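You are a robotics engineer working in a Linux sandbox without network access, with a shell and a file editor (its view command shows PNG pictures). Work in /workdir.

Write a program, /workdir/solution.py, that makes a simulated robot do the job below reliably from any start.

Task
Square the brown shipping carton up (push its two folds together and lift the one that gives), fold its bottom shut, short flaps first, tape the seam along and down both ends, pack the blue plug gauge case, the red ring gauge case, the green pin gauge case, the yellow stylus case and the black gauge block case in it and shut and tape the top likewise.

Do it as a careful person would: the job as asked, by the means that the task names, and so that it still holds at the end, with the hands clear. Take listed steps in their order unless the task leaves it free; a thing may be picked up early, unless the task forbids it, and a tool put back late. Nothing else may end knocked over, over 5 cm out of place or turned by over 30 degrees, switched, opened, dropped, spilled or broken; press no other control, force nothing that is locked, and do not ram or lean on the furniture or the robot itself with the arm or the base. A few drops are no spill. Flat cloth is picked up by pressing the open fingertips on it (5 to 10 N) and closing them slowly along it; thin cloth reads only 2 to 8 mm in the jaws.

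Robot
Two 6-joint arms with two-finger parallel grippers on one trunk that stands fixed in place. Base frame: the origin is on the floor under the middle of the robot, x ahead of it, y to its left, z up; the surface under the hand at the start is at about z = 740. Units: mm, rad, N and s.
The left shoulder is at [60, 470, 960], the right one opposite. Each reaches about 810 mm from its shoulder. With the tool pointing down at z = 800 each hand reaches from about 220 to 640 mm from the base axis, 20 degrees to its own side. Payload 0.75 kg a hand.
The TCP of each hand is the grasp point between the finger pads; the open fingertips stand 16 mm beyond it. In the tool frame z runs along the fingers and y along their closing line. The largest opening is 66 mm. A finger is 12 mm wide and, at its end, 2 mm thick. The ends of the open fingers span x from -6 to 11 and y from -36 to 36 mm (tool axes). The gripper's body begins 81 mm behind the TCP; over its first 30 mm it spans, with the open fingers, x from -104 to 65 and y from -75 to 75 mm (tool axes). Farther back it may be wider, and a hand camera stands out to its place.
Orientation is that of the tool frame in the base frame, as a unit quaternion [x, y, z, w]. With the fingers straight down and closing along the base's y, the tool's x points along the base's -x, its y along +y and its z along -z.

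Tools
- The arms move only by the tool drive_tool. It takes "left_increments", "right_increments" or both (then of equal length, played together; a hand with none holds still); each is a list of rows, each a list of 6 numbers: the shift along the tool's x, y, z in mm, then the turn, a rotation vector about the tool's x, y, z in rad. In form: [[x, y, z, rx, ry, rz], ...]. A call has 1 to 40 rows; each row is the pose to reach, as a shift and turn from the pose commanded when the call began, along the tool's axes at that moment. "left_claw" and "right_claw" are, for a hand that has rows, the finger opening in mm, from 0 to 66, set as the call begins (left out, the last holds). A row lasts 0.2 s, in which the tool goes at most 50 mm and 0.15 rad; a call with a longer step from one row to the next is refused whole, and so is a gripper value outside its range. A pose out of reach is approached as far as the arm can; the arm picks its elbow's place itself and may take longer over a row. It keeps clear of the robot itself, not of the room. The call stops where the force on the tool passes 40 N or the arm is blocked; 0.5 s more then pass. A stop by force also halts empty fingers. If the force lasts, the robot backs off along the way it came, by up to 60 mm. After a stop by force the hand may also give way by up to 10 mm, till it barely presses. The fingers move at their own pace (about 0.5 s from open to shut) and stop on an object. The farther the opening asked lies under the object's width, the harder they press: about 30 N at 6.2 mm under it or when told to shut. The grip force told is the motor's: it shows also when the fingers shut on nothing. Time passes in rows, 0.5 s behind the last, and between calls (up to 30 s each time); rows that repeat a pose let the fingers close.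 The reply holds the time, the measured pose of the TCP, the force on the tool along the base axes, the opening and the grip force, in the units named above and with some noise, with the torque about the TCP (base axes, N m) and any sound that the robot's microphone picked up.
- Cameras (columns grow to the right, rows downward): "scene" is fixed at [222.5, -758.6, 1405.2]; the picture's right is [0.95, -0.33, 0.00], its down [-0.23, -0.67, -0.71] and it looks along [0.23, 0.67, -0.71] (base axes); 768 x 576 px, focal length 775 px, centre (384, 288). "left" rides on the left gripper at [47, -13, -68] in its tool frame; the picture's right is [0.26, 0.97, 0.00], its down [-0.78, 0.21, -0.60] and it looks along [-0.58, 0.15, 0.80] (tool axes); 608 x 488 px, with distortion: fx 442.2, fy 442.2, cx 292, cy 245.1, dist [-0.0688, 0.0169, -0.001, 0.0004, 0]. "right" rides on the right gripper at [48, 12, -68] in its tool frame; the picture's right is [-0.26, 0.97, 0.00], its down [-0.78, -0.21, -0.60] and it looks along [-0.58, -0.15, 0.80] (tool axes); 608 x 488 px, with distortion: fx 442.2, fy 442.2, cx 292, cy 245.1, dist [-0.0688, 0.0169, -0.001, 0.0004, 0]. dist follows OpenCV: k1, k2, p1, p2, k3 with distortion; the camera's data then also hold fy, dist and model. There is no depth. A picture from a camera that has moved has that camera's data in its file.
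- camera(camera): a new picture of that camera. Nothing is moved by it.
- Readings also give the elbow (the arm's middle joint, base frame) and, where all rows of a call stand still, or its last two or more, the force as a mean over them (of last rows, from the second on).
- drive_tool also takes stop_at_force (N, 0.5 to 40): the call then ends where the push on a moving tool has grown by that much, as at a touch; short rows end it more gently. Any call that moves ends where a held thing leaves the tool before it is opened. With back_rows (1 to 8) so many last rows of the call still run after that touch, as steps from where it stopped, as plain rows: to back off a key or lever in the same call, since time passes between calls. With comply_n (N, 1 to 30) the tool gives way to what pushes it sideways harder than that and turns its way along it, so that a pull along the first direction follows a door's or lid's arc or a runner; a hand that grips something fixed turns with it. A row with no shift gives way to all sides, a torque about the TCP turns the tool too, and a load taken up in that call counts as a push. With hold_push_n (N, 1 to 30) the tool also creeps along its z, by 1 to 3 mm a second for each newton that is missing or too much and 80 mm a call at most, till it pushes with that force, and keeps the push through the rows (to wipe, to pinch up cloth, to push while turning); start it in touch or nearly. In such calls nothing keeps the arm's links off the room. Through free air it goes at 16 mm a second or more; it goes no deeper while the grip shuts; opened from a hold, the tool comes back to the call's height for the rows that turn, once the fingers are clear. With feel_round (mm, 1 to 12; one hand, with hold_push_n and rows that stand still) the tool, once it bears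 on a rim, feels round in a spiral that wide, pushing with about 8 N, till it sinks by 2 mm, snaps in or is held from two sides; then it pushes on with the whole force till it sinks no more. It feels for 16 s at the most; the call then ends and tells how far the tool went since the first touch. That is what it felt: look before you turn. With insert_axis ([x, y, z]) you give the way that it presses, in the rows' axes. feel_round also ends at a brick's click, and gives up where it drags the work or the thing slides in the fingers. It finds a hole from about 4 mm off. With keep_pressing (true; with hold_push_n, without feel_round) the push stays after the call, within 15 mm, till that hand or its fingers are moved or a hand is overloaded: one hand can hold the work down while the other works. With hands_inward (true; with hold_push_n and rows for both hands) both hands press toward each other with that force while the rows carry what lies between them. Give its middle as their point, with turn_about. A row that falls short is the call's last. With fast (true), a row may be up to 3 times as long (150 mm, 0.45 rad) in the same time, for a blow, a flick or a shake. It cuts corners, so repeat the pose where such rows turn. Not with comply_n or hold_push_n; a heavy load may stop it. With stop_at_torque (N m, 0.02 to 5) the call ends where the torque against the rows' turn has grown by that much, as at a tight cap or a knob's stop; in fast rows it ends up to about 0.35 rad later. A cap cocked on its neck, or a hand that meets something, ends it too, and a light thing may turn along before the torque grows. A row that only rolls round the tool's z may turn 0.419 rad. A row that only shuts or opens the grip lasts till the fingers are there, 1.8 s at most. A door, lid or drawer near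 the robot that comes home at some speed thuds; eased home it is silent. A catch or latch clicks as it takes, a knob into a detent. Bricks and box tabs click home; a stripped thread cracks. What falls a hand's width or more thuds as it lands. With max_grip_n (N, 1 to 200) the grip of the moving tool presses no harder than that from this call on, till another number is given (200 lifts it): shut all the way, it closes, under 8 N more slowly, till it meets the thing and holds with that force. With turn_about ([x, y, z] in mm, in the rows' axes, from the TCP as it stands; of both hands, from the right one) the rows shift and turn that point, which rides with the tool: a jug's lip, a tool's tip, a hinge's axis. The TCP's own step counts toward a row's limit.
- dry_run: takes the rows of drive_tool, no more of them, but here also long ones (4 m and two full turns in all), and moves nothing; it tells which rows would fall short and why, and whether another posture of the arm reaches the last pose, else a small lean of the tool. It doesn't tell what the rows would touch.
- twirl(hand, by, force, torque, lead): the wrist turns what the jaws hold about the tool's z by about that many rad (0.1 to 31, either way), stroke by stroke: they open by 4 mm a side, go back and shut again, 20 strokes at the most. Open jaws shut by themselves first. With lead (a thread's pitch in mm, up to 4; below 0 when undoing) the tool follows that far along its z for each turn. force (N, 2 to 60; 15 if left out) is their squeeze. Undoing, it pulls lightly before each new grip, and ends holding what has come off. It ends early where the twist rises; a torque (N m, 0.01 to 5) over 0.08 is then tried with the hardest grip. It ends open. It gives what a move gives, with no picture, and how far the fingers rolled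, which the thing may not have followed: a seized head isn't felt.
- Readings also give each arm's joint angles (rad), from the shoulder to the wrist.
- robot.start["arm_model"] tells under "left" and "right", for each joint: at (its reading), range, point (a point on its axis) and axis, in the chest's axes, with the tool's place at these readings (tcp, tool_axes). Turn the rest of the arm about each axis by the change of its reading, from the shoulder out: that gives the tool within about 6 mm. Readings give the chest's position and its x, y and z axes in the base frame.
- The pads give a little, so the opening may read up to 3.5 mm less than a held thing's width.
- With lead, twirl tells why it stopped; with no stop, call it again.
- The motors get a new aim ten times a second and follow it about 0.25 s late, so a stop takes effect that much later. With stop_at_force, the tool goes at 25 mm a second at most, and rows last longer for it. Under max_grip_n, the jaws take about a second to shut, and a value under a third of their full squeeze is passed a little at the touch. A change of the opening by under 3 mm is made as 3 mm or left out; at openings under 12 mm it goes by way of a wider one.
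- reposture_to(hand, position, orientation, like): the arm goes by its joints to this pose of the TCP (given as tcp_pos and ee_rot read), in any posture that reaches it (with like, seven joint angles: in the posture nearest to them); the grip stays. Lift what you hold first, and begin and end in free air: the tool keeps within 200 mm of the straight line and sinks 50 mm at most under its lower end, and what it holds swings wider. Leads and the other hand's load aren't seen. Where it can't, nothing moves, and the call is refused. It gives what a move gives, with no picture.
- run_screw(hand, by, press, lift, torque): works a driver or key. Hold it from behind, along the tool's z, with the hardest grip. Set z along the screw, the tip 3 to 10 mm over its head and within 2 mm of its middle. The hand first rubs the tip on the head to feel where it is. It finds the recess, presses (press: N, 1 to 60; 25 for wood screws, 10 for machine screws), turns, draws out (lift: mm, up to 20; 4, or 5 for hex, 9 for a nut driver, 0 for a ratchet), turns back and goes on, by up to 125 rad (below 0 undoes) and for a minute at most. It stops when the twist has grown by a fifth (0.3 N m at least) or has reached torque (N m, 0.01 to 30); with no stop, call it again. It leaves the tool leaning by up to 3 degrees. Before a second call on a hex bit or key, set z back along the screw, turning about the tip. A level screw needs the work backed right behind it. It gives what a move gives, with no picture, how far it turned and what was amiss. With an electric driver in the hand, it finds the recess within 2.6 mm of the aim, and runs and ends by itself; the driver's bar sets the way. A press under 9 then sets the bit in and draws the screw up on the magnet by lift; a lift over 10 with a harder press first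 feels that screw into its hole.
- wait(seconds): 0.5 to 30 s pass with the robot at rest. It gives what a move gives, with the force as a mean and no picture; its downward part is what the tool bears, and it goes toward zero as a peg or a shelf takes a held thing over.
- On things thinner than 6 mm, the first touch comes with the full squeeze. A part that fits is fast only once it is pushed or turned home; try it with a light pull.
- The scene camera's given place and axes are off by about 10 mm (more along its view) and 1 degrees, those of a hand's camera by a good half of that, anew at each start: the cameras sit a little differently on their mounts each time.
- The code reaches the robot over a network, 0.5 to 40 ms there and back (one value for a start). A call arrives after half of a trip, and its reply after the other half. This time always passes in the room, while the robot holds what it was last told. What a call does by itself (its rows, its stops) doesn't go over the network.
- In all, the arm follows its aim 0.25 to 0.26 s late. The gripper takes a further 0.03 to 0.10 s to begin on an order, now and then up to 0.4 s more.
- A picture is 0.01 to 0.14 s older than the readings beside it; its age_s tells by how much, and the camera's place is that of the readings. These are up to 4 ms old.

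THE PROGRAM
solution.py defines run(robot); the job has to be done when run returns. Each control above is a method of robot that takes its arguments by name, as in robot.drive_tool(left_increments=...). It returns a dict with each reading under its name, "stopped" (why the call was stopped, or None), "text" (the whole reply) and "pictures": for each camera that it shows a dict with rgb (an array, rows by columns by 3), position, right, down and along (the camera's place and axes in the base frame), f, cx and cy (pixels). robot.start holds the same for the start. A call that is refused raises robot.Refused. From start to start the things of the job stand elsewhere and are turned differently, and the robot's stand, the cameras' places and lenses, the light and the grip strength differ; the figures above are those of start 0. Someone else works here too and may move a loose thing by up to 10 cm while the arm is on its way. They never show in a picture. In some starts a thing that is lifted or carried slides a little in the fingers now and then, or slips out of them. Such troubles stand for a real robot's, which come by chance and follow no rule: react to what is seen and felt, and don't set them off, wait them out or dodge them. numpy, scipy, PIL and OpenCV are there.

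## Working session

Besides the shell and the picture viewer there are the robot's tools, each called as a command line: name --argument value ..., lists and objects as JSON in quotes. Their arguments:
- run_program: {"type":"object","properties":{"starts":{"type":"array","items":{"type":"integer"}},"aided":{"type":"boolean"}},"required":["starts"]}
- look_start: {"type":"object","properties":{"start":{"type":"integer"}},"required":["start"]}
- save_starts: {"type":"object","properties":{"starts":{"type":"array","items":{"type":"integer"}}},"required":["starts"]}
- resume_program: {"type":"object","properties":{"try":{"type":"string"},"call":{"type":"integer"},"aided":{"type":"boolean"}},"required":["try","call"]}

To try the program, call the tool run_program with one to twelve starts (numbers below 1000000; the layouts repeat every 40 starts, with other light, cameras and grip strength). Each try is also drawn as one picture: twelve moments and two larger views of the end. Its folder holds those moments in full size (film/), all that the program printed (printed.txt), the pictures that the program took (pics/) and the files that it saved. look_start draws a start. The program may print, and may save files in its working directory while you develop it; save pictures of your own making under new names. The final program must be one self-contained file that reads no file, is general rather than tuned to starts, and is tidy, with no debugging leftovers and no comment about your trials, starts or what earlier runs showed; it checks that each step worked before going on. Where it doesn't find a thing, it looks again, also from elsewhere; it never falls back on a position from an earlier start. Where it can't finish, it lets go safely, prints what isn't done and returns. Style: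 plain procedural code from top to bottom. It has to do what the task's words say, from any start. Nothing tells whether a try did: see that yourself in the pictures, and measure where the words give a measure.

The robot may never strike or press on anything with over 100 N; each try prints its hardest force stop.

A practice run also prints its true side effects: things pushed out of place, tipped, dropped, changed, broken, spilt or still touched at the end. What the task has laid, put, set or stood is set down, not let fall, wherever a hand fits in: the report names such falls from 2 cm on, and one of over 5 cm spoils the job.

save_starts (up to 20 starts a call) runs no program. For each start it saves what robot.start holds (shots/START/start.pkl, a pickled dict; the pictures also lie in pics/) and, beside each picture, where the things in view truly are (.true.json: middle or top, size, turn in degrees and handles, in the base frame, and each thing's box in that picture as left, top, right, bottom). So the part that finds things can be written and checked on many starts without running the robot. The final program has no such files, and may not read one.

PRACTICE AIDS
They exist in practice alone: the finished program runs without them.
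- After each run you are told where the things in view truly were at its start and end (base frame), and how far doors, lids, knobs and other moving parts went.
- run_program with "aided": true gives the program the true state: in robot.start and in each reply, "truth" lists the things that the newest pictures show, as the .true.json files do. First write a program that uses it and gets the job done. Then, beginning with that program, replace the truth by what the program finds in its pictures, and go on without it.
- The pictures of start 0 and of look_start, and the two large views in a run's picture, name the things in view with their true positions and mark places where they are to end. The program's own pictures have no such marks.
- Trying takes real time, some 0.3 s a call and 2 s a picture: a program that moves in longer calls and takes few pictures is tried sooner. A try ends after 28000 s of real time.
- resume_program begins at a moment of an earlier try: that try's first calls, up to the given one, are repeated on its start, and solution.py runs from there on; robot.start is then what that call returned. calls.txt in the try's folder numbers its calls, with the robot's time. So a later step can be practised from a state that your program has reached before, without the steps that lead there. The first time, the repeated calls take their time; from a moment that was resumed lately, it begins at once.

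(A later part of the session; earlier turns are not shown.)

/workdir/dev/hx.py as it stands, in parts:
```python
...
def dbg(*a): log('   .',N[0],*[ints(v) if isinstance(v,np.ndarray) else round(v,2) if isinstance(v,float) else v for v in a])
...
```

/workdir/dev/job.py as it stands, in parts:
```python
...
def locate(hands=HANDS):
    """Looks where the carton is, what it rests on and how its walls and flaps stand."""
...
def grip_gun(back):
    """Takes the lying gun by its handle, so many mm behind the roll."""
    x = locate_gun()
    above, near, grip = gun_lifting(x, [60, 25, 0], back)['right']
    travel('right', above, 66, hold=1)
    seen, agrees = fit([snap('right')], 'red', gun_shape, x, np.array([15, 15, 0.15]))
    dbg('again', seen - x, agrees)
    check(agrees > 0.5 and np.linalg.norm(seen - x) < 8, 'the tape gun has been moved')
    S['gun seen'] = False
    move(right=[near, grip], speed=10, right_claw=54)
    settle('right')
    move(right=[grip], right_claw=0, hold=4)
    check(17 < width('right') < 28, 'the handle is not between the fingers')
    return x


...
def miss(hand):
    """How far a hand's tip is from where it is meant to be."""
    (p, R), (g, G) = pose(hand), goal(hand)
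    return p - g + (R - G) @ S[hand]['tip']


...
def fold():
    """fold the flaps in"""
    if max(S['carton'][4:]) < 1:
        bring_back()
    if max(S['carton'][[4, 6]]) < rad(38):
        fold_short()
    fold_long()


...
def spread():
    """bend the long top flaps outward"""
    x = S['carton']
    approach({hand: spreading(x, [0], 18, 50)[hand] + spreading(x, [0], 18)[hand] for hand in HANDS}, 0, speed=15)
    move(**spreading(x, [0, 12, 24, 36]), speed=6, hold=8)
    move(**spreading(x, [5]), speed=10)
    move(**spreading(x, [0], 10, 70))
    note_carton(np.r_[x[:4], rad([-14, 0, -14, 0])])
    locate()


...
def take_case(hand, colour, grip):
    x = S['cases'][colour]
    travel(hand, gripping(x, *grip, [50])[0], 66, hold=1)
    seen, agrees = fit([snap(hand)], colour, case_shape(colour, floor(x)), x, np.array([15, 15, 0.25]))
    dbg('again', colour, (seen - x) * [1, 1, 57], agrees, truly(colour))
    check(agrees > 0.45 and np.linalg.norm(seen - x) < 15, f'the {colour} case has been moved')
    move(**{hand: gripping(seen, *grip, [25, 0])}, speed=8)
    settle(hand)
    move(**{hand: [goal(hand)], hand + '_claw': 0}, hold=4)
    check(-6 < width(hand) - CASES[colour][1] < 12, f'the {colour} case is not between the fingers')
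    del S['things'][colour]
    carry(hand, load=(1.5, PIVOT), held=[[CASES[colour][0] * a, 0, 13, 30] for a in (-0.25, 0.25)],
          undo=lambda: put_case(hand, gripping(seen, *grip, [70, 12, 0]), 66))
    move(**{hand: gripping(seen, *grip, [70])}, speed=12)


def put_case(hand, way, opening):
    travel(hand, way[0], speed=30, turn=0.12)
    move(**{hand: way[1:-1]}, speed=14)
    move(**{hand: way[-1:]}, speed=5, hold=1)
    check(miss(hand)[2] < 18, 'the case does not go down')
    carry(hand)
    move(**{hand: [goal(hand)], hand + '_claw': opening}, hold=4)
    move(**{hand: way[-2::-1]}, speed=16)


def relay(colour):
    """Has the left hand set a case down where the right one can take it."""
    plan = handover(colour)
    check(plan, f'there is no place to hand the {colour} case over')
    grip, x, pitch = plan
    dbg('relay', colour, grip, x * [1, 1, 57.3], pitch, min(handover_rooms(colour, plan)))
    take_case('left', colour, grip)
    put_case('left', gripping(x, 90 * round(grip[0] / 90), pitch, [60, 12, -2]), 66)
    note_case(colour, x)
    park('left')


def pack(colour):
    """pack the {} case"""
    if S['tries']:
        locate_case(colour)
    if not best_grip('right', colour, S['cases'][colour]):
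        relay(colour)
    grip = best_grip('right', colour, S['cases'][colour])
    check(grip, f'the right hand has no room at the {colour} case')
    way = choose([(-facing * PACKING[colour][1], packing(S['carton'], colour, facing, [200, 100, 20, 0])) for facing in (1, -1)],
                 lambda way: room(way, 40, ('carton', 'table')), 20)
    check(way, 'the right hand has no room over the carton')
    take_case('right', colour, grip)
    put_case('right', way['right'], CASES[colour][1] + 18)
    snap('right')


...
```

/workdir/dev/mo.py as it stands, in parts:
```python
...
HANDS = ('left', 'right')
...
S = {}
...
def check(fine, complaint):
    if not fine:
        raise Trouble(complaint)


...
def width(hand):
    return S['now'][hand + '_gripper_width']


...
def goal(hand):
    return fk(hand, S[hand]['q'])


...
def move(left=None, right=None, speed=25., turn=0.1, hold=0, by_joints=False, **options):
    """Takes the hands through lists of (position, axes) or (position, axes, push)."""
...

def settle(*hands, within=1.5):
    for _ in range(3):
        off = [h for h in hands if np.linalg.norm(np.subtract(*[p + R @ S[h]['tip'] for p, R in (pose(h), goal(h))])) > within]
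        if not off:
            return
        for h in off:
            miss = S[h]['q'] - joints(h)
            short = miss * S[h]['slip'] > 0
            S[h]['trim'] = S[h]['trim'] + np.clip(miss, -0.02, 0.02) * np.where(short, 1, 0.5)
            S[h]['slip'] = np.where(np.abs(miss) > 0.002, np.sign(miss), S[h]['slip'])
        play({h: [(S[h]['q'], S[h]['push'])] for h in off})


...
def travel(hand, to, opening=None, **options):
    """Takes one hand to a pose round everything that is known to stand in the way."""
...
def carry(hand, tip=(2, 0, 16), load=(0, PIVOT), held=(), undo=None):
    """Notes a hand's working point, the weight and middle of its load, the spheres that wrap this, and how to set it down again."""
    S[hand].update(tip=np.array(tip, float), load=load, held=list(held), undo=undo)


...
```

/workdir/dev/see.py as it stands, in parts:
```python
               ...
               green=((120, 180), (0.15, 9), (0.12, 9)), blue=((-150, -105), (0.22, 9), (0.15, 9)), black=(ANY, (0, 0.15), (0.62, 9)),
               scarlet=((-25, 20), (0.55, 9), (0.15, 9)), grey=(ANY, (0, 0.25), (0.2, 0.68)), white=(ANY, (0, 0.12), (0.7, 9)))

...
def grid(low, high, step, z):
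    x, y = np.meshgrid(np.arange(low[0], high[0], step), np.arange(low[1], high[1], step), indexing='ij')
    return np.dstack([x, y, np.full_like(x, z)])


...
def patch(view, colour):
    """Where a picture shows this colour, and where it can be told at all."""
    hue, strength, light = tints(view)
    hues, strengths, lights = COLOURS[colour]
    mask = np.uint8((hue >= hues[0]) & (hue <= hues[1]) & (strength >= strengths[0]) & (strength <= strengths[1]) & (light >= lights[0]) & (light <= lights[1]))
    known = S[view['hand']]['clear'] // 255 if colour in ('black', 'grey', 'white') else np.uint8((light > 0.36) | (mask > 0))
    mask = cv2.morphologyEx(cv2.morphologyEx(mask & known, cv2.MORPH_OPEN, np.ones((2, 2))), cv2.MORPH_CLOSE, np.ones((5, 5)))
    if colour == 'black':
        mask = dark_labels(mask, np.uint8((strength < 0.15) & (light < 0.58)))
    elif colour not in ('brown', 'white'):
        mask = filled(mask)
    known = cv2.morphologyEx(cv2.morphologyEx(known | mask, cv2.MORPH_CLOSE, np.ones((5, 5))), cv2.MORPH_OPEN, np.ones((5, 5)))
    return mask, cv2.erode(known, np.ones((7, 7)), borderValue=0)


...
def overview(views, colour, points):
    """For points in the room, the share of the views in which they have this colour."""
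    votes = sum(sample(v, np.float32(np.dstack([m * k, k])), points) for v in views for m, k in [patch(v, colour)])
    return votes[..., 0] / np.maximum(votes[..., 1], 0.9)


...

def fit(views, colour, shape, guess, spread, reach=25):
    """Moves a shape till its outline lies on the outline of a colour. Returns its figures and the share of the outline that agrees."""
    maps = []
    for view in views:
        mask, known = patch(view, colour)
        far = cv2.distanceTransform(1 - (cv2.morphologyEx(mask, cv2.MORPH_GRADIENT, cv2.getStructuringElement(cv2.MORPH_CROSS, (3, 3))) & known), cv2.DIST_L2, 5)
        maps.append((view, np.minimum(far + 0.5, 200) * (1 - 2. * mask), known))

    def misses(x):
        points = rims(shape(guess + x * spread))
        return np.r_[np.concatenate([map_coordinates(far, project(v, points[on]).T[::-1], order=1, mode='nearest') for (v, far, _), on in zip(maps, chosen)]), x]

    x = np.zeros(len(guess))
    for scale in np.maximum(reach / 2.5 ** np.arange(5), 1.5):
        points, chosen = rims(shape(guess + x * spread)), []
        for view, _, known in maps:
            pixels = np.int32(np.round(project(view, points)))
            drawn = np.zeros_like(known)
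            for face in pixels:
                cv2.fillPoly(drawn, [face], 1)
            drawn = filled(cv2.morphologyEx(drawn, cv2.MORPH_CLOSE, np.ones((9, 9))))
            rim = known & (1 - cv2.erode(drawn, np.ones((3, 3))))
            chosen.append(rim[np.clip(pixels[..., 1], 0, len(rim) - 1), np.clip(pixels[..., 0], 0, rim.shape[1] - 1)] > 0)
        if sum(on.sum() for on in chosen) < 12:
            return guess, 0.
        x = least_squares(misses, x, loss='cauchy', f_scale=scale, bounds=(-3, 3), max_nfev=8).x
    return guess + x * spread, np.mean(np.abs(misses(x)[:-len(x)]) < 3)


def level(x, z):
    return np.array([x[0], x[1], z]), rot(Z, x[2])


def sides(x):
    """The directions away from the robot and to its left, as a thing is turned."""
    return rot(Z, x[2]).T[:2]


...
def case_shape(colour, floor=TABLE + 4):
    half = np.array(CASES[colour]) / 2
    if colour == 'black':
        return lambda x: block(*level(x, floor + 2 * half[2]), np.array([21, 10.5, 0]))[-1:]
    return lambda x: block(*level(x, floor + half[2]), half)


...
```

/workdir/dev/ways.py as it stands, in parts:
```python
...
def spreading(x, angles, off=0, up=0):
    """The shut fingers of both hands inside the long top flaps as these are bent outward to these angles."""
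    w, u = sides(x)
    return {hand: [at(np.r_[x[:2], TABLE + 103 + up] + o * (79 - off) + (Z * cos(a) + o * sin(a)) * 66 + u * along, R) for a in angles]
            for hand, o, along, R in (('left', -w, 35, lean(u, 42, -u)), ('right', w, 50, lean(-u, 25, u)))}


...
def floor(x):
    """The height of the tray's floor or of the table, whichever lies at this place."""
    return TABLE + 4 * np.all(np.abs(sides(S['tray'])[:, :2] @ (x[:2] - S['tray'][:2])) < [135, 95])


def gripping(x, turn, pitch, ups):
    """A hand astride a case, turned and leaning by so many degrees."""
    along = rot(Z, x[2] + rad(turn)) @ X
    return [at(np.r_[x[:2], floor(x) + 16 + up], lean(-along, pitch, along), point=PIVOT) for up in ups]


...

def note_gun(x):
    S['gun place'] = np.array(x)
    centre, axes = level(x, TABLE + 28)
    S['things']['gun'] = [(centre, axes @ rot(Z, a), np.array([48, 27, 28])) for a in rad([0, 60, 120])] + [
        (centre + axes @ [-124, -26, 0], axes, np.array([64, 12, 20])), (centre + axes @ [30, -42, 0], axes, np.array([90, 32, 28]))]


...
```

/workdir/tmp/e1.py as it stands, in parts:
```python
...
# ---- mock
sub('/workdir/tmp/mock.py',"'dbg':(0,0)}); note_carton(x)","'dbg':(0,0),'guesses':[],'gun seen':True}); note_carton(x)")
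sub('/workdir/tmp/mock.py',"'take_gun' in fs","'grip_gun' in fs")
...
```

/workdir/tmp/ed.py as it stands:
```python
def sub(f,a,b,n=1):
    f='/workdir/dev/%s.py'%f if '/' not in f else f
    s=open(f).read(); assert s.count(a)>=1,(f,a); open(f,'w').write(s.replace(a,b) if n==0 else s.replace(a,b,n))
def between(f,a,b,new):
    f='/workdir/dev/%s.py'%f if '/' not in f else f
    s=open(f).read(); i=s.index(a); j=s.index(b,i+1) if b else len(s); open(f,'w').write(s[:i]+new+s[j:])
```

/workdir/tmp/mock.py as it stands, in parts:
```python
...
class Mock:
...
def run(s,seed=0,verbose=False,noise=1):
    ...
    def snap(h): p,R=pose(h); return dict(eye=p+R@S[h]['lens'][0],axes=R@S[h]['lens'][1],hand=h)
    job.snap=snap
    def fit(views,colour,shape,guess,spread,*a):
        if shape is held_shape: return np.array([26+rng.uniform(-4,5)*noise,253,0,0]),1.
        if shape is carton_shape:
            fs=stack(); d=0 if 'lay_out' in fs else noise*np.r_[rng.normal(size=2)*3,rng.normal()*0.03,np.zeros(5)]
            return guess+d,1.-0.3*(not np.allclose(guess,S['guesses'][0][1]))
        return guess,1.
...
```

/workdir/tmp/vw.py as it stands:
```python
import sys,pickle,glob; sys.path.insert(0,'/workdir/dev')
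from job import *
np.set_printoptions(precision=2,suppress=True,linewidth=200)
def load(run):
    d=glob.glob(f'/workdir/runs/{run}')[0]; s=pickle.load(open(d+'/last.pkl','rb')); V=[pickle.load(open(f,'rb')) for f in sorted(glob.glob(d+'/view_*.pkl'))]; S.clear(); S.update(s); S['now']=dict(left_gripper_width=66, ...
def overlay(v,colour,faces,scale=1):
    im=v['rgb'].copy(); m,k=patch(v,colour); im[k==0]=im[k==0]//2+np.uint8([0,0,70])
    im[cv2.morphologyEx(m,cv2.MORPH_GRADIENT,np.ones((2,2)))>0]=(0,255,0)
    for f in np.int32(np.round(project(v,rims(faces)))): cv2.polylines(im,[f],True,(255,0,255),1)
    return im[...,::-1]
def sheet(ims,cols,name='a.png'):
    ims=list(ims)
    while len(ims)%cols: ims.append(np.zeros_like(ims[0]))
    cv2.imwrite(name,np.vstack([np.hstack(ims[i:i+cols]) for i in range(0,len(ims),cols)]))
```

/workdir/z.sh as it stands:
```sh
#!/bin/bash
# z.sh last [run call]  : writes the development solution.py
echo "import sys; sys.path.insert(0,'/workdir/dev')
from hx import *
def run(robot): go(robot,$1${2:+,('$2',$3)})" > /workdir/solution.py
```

View /workdir/tmp/a.png

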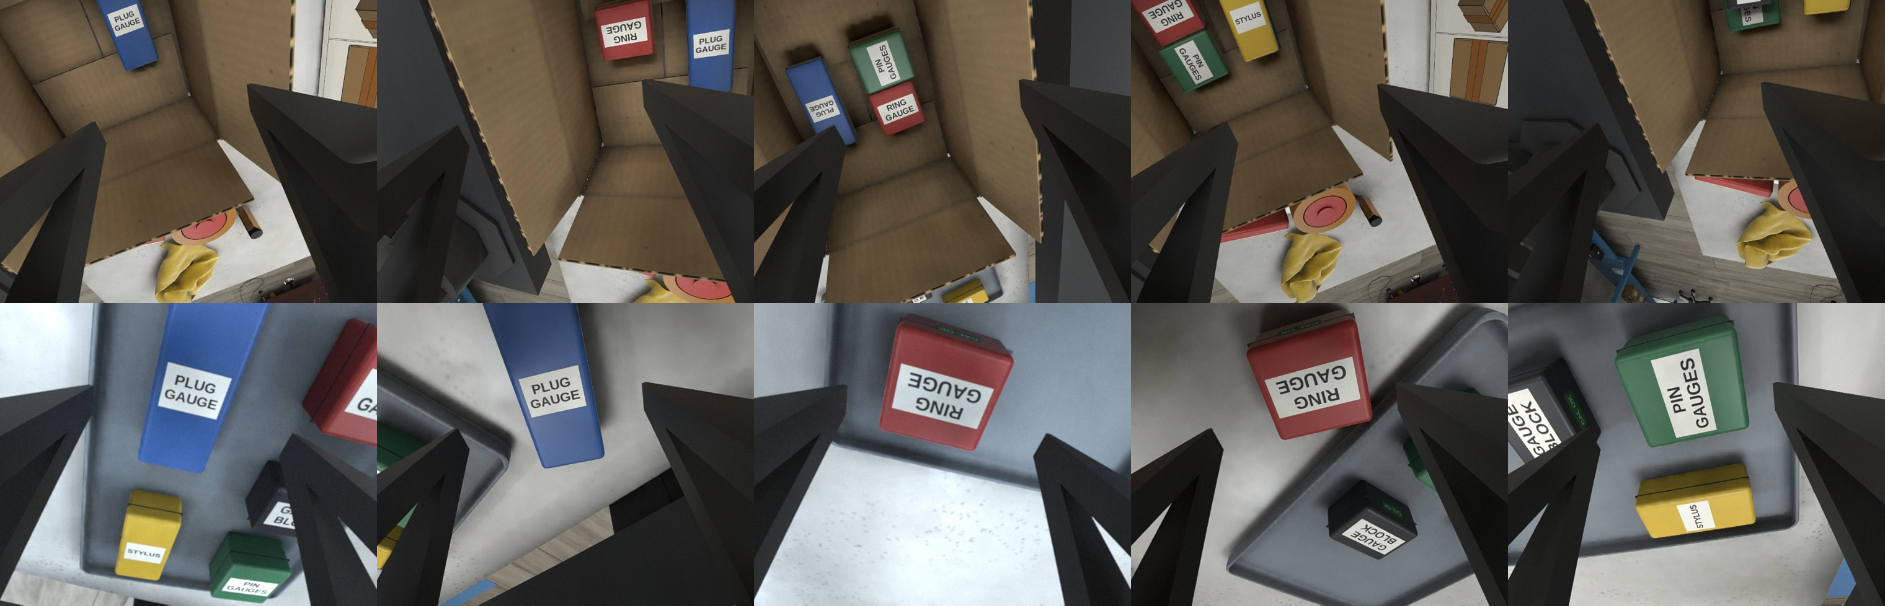

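```bash
cd /workdir/tmp; cat mock.log mock2.log | cut -c1-200 | grep -v ' ok ' ; cat mock.log mock2.log | wc -l; cat > c2.py <<'E'
from vw import *
V=load('067_start451'); ims=[]
for n,c,x in ((249,'red',[466,87,8]),(263,'red',[338,-28,60]),(274,'green',[305,65,8]),(301,'yellow',[358,-30,-30]),(223,'blue',[434,170,8]),(315,'black',[384,76,-82])):
    v=[v for v in V if v['n']==n][0]; x=np.array(x)*[1,1,np.pi/180]; sh=case_shape(c,floor(x))
    y,q=fit([v],c,sh,x,np.array([15,15,0.25])); print(c,(y-x)*[1,1,57],q); ims.append(overlay(v,c,sh(y)))
sheet(ims,3)
E
python3 c2.py
```

```text
2
red [1.04 2.6  0.11] 0.5977011494252874
red [0.37 3.28 1.  ] 0.6710526315789473
green [-0.6   3.05  1.38] 0.6068965517241379
yellow [-1.64  1.45 -0.91] 0.7671232876712328
blue [0.84 2.63 0.26] 0.9302325581395349
black [0.07 2.51 0.28] 1.0
```

View /workdir/tmp/a.png

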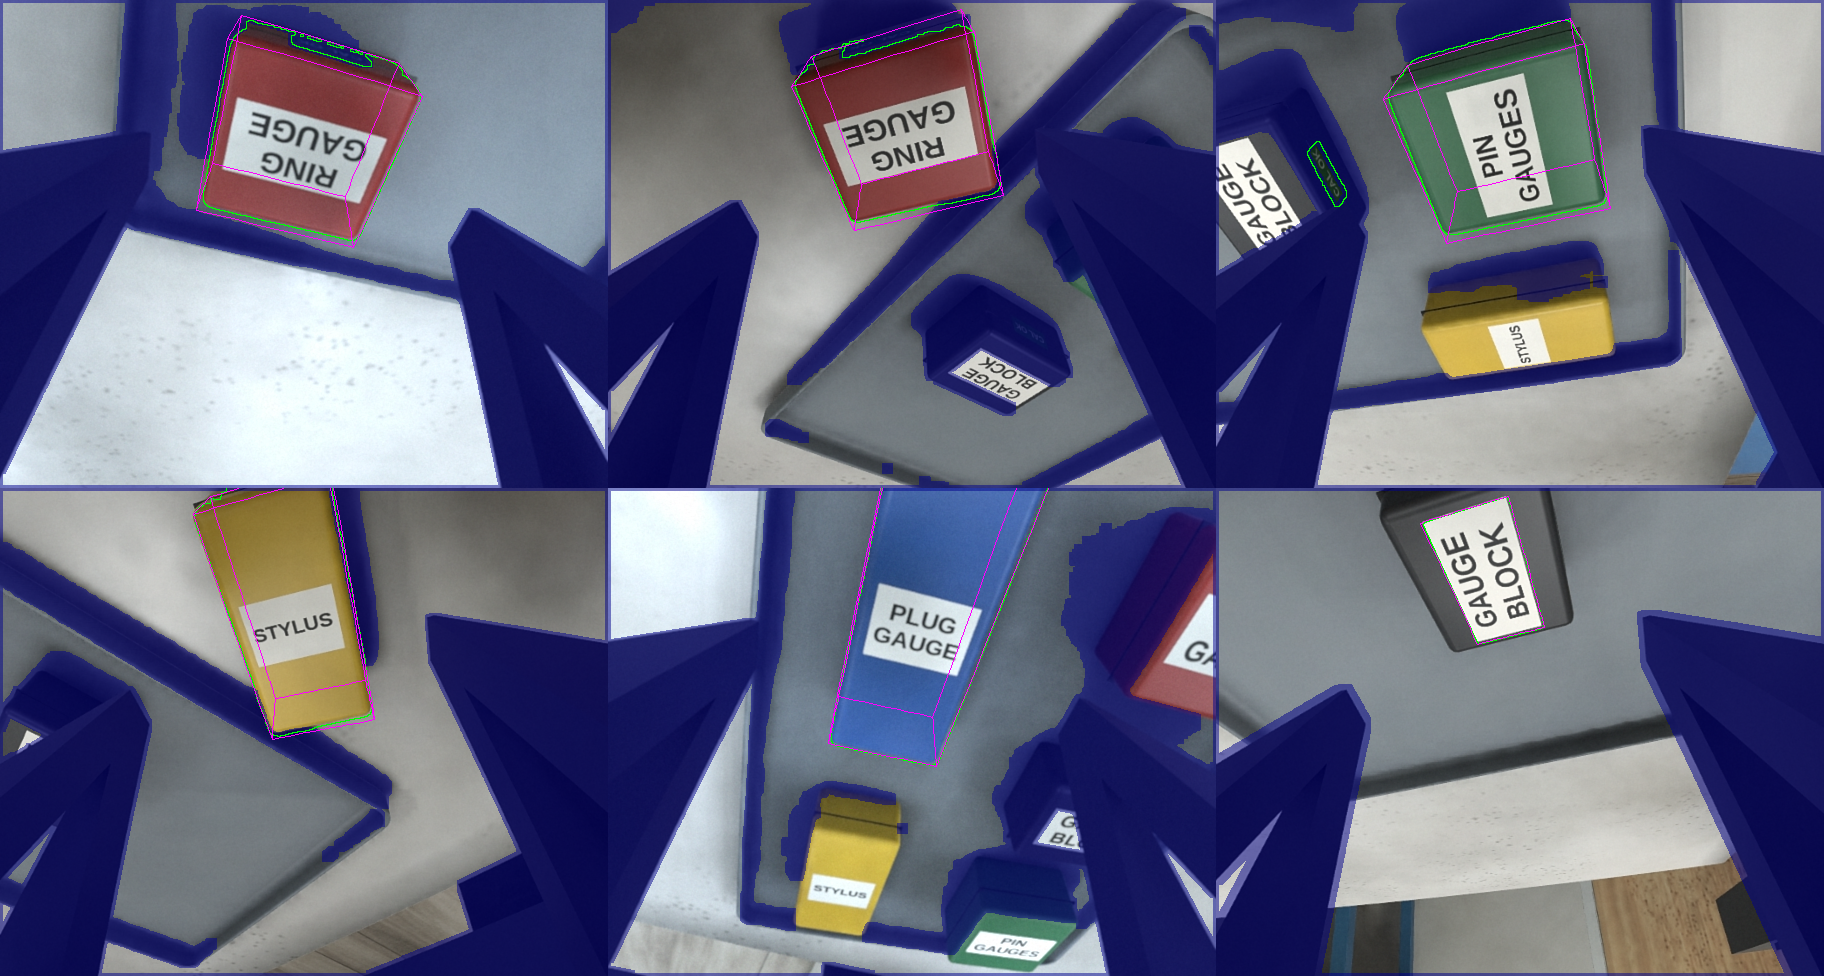

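```bash
cd /workdir/tmp; cat > e2.py <<'E'
from ed import *
sub('see',"def fit(views, colour, shape, guess, spread, reach=25):","def fit(views, colour, shape, guess, spread, reach=25, slack=3):")
sub('see',"[:-len(x)]) < 3)","[:-len(x)]) < slack)")
sub('see',"white=(ANY,","plain=(ANY, (0, 0.2), (0, 9)), white=(ANY,")
sub('see',"if colour in ('black', 'grey', 'white') else","if hues == ANY else")
sub('see',"elif colour not in ('brown', 'white'):","elif colour not in ('brown', 'white', 'plain'):")
sub('job',"x, np.array([15, 15, 0.25]))\n    dbg('again', colour","x, np.array([15, 15, 0.25]), slack=7)\n    dbg('again', colour")
sub('job',"check(agrees > 0.45 and","check(agrees > 0.55 and")
sub('job',"gun_shape, x, np.array([15, 15, 0.15]))","gun_shape, x, np.array([15, 15, 0.15]), slack=6)")
sub('mo',"within=1.5","within=2.5")
between('job','def put_case','def relay','''def put_case(hand, way, opening):
    held = width(hand)
    travel(hand, way[0], speed=30, turn=0.12)
    move(**{hand: way[1:-1]}, speed=14)
    move(**{hand: way[-1:]}, speed=5, hold=1)
    check(width(hand) > held - 8, 'the case has slipped out of the fingers')
    check(miss(hand)[2] < 18, 'the case does not go down')
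    carry(hand)
    move(**{hand: [goal(hand)], hand + '_claw': opening}, hold=4)
    move(**{hand: way[-2:0:-1]}, speed=16, hold=1)


''')
sub('job',"gripping(seen, *grip, [70, 12, 0])","gripping(seen, *grip, [70, 60, 12, 0])")
sub('job',"pitch, [60, 12, -2])","pitch, [70, 60, 12, -2])")
sub('job',"facing, [200, 100, 20, 0])","facing, [200, 70, 20, 0])")
sub('job',"""    snap('right')
""","""    view = snap('right')
    move(right=way['right'][:1], speed=16)
    share = overview([view], 'plain' if colour == 'black' else colour, packed_top(S['carton'], colour)).mean()
    dbg('packed', colour, share)
    check(share > 0.4, f'the {colour} case is not in the carton')
""")
sub('ways','def note_gun','''def packed_top(x, colour):
    """Points all over the top of a case that lies at its place in the carton."""
    (row, along, beneath), (length, wide, high) = PACKING[colour], CASES[colour]
    return grid((-wide / 2, -length / 2), (wide / 2, length / 2), 3, 0) @ sides(x) + level(x, TABLE + 7 + beneath + high)[0] + [
        row * (14 + beneath / 10 + wide / 2), along, 0] @ sides(x)


def note_gun''')
sub('ways',"3, 0) @ sides(x) + level","3, 0)[..., :2] @ sides(x) + level")
sub('ways',"along, 0] @ sides(x)","along] @ sides(x)")
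sub('job','''    if max(S['carton'][4:]) < 1:
''','''    if max(locate()[4:]) < 1:
''')
sub('/workdir/tmp/mock.py',"def fit(views,colour,shape,guess,spread,*a):","job.overview=lambda *a:np.ones(2)\n    def fit(views,colour,shape,guess,spread,*a,**k):")
E
sleep 100; cat mock.log mock2.log | cut -c1-200 | grep -v ' ok ' ; cat mock.log mock2.log | wc -l; head -3 mock.log
```

```text
25
0 ok T1005 cpu34 | lay [0 -45] 30 16; plan [15 -40] 0 0 8; plan [0 0] 0 0 8; place [385 -165 0] 20; place [385 -165 0] 20; lay [0 -45] 30 16; place [385 -165 0] 12; place [415 -150 0] 8; aside [0 -120]; relay blue [0 0] [260 -78 0] 0 10; relay yellow [180 0] [260 -78 150] 0 8; place [385 -165 0] 21; lay [0 -45] 30 16
1 ok T1108 cpu12 | lay [-60 -45] 18 17; plan [-90 -60] 0 0 12; plan [0 0] 0 0 12; place [400 -165 0] 15; place [400 -165 0] 15; lay [-60 -45] 18 15; place [415 -150 0] 13; place [400 -165 0] 16; aside [0 0]; relay blue [0 0] [380 64 30] 0 8; relay red [0 20] [360 64 30] 20 8; relay green [0 0] [360 64 30] 0 8; relay yellow [0 0] [380 64 30] 0 8; relay black [0 0] [360 64 30] 0 8; place [400 -165 0] 16; lay [-45 -45] 18 11
2 ok T1134 cpu20 | lay [0 -45] 30 10; plan [-105 -60] 24 0 12; plan [0 0] 0 0 12; place [400 -165 0] 13; place [400 -165 0] 13; lay [0 -45] 30 10; place [415 -90 0] 12; place [400 -105 0] 15; aside [0 -60]; relay blue [180 0] [380 66 30] 0 8; relay red [0 0] [360 66 30] 0 8; relay green [0 0] [360 66 30] 0 8; relay yellow [0 0] [380 66 30] 0 8; relay black [0 0] [360 66 30] 0 8; place [400 -165 0] 16; lay [0 -45] 30 13
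```

```bash
cd /workdir/tmp; while pgrep -f mock.py >/dev/null; do sleep 5; done; cat mock.log mock2.log | cut -c1-200 | grep -v ' ok ' ; cat mock.log mock2.log | wc -l; python3 e2.py; python3 - <<'E'
from ed import *
sub('job',"""    move(**spreading(x, [5]), speed=10)
""","""    dbg('peek', *[snap(h)['hand'] for h in HANDS])
    move(**spreading(x, [5]), speed=10)
    dbg('peek', *[snap(h)['hand'] for h in HANDS])
""")
E
python3 mock.py 3 27 | cut -c1-200; cd ..; ./z.sh 30
```

```text
40
3 FAIL 6 turn_over[] the left arm cannot go there ['turn_over:452', 'quarter_turn:435', 'approach:22'] T395 cpu4 | lay [0 -45] 30 17; plan [-75 -30] 0 0 12; plan [0 0] 0 0 12; place [385 -165 0] 17; p
27 ok T1146 cpu21 | lay [60 -45] 30 17; plan [15 -20] 24 0 8; plan [0 0] 0 0 8; place [355 -165 0] 5; place [355 -165 0] 5; lay [60 -45] 30 17; place [355 -75 0] 12; place [355 -75 0] 11; aside [0 -30
```

```bash
cd /workdir; ls; wc -l dev/*.py; cat solution.py; cat z.sh; cat t.sh; cat dev/hx.py
```

```text
dev
last.sh
old
pics
pr.sh
runs
shots
solution.py
start0
t.sh
tmp
x.sh
y.sh
z.sh
   108 dev/aid.py
    19 dev/cam.py
     6 dev/head.py
    93 dev/hx.py
   672 dev/job.py
    47 dev/kin.py
   141 dev/lib.py
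   345 dev/mo.py
    22 dev/off.py
   339 dev/see.py
   286 dev/ways.py
  2078 total
import sys; sys.path.insert(0,'/workdir/dev')
from hx import *
def run(robot): go(robot,30)
#!/bin/bash
# z.sh last [run call]  : writes the development solution.py
echo "import sys; sys.path.insert(0,'/workdir/dev')
from hx import *
def run(robot): go(robot,$1${2:+,('$2',$3)})" > /workdir/solution.py
#!/bin/bash
# t.sh run-prefix [grep pattern] [width]
for d in /workdir/runs/$1*; do echo "--- $(basename $d)"; grep -E "${2:-.}" $d/trace.txt | cut -c1-${3:-210}; done
"""development harness: logs, truth comparison, checkpoints"""
import sys,pickle,time,traceback,inspect
sys.path.insert(0,'/workdir/dev')
import mo,see,ways,job
from job import *
from lib import carton_truth
np.set_printoptions(precision=1,suppress=True,linewidth=250)
T={}; N=[0]; OUT=[None]; VIEWS=[]
def log(*a): print(*a,file=OUT[0],flush=True)
def ints(v): return '['+' '.join('%d'%round(float(a)) for a in v)+']'
def take(o):
    for t in o.get('truth',[]): T[t['name'].replace('brown shipping ','')]=dict(t,n=N[0])
def true_carton():
    C,R,th=carton_truth(S['now']['truth']); return C+80*(R[:,0]*np.cos(th)+R[:,2]*np.sin(th)),R,th
def angles():
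    out=[]
    for k,t in sorted(T.items()):
        if t['n']==N[0] and 'now' in t and abs(t['now'])>3 and 'back wall' not in k and not('right wall' in k and T.get('carton left wall',{}).get('n')==N[0]): out.append(''.join(w[0] for w in k.split()[1:]).upper()+f"={t['now']:.0f}")
    try:
        M,R,th=true_carton(); u=-R[:,0]; out.append(f"M{ints(M)} y{np.degrees(np.arctan2(-u[0],u[1])):.0f} t{np.degrees(np.arcsin(u[2])):.0f},{np.degrees(np.arctan2(-R[2,1],R[2,2])):.0f}")
    except Exception: pass
    return ' '.join(out)
def truly(name):
    t=[t for k,t in T.items() if k.startswith(name) and ('gun' if 'tape' in name else 'case') in k]
    return f"{ints(t[0]['centre'])} y{t[0].get('yaw',0):.0f}"+('' if t[0]['n']==N[0] else ' old') if t else '?'
def where():
    return '<'.join([f.function for f in inspect.stack(0) if f.filename.endswith('job.py') and f.function not in('attempt','run','<lambda>','<listcomp>')][:2])
def state(hs):
    s=''
    for h in hs:
        (p,R),(g,G)=pose(h),goal(h); t=S[h]['tip']
        s+=f" {h[0]}{ints(p+R@t)} e{ints(p+R@t-g-G@t)} F{ints(S['now'][h+'_ft_force'])} w{width(h):.0f}"
    return s
class Proxy:
    def __init__(s,r): s.r=r; s.start=r.start; s.Refused=r.Refused
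    def __getattr__(s,name):
        def f(**k):
            o=getattr(s.r,name)(**k); N[0]+=1; take(o); S['now'].update(o)
            fs=[f.function for f in inspect.stack(0)]
            if name=='drive_tool' and ('travel' not in fs or o['stopped']) or name=='wait':
                log(f"#{N[0]} {where()}"+state([h for h in HANDS if h+'_increments' in k or name=='wait']),str(o['stopped'] or '')[:70],str(o.get('heard','')),'|',angles(),EXTRA[0]())
            for key in o:
                if 'out of reach' in key: log('  >>',N[0],key,o[key])
            return o
        return f
EXTRA=[lambda:'']
def plain(): return {k:dict(v,undo=None) if k in HANDS else v for k,v in S.items() if k not in('robot','now')}
_snap=see.snap
def snap(hand):
    v=_snap(hand); pickle.dump(dict(v,n=N[0],where=where(),truth=S['now'].get('truth'),width=width(hand),rests=S.get('rests on'),carton=S.get('carton')),open(f'view_{N[0]:04d}.pkl','wb')); return v
job.snap=snap
_attempt=job.attempt
def attempt(step,*a):
    pickle.dump(plain(),open(f'at_{N[0]}_{INDEX[0]}.pkl','wb')); log(f'=== step {INDEX[0]} {step.__name__} call {N[0]} t={S["now"]["time_s"]:.0f} real {time.time()-T0:.0f}')
    def inner(*a):
        try: return step(*a)
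        except Exception as e:
            log('  !!',where(),repr(e)[:200],[f'{f.name}:{f.lineno}' for f in traceback.extract_tb(e.__traceback__)[1:]]); raise
    inner.__name__=step.__name__; inner.__doc__=step.__doc__
    try: return _attempt(inner,*a)
    finally: INDEX[0]+=1
job.attempt=attempt; INDEX=[0]; T0=time.time()
def dbg(*a): log('   .',N[0],*[ints(v) if isinstance(v,np.ndarray) else round(v,2) if isinstance(v,float) else v for v in a])
def dbg_carton(x,q): log(f"   . {N[0]} locate {S['rests on']} {ints(x[:2])} {ints(np.degrees(x[2:]))} q{q:.2f} | {angles()}")
def true_gun():
    t=T.get('red tape gun')
    if not t or t['n']!=N[0]: return 'gun unseen'
    p,R=pose('right'); c,h=np.array(t['centre']),np.array(t['handles'][0])
    d=c-h; y=R[:,1]-(R[:,1]@d)*d/(d@d); d=unit(d); y=unit(y); ang=np.arctan2(17,89)
    a=d*np.cos(ang)-y*np.sin(ang); gy=d*np.sin(ang)+y*np.cos(ang)
    r=c+141*a-52*gy; al=R.T@a
    out=f"roller{ints(r)} sw{np.degrees(np.arctan2(al[0],al[2])):.0f} rock{np.degrees(np.arcsin(-al[1])):.0f}"
    try:
        M,C,_=true_carton(); u=-C[:,0]; out+=f" rel{ints([-(r-M)@u,(r-M)@np.cross(u,Z),r[2]-M[2]-52.3])}"
    except Exception: pass
    return out
EXTRA[0]=lambda: true_gun() if S['right']['load'][0]>1.9 else ''
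see.dbg=dbg; job.true_gun=true_gun; job.dbg=dbg; job.dbg_carton=dbg_carton; job.truly=truly; job.ints=ints
def go(robot,last=99,resume=None,then=None):
    import glob
    OUT[0]=open('trace.txt','w'); robot=Proxy(robot); begin(robot); take(robot.start)
    try:
        if resume:
            f=glob.glob(f'/workdir/runs/{resume[0]}/at_{resume[1]}_*.pkl')[0]; S.update(pickle.load(open(f,'rb')))
            N[0]=resume[1]; INDEX[0]=int(f[:-4].split('_')[-1]); take(robot.start)
        for step in job.STEPS[INDEX[0]:last+1]:
            if not attempt(*step): log('GAVE UP'); return
        pickle.dump(plain(),open(f'at_{N[0]}_{INDEX[0]}.pkl','wb')); log(f'=== end call {N[0]} t={S["now"]["time_s"]:.0f} real {time.time()-T0:.0f}')
        if then: then()
    except Exception as e:
        log('FAILED',traceback.format_exc())
    finally:
        pickle.dump(plain(),open('last.pkl','wb'))
```

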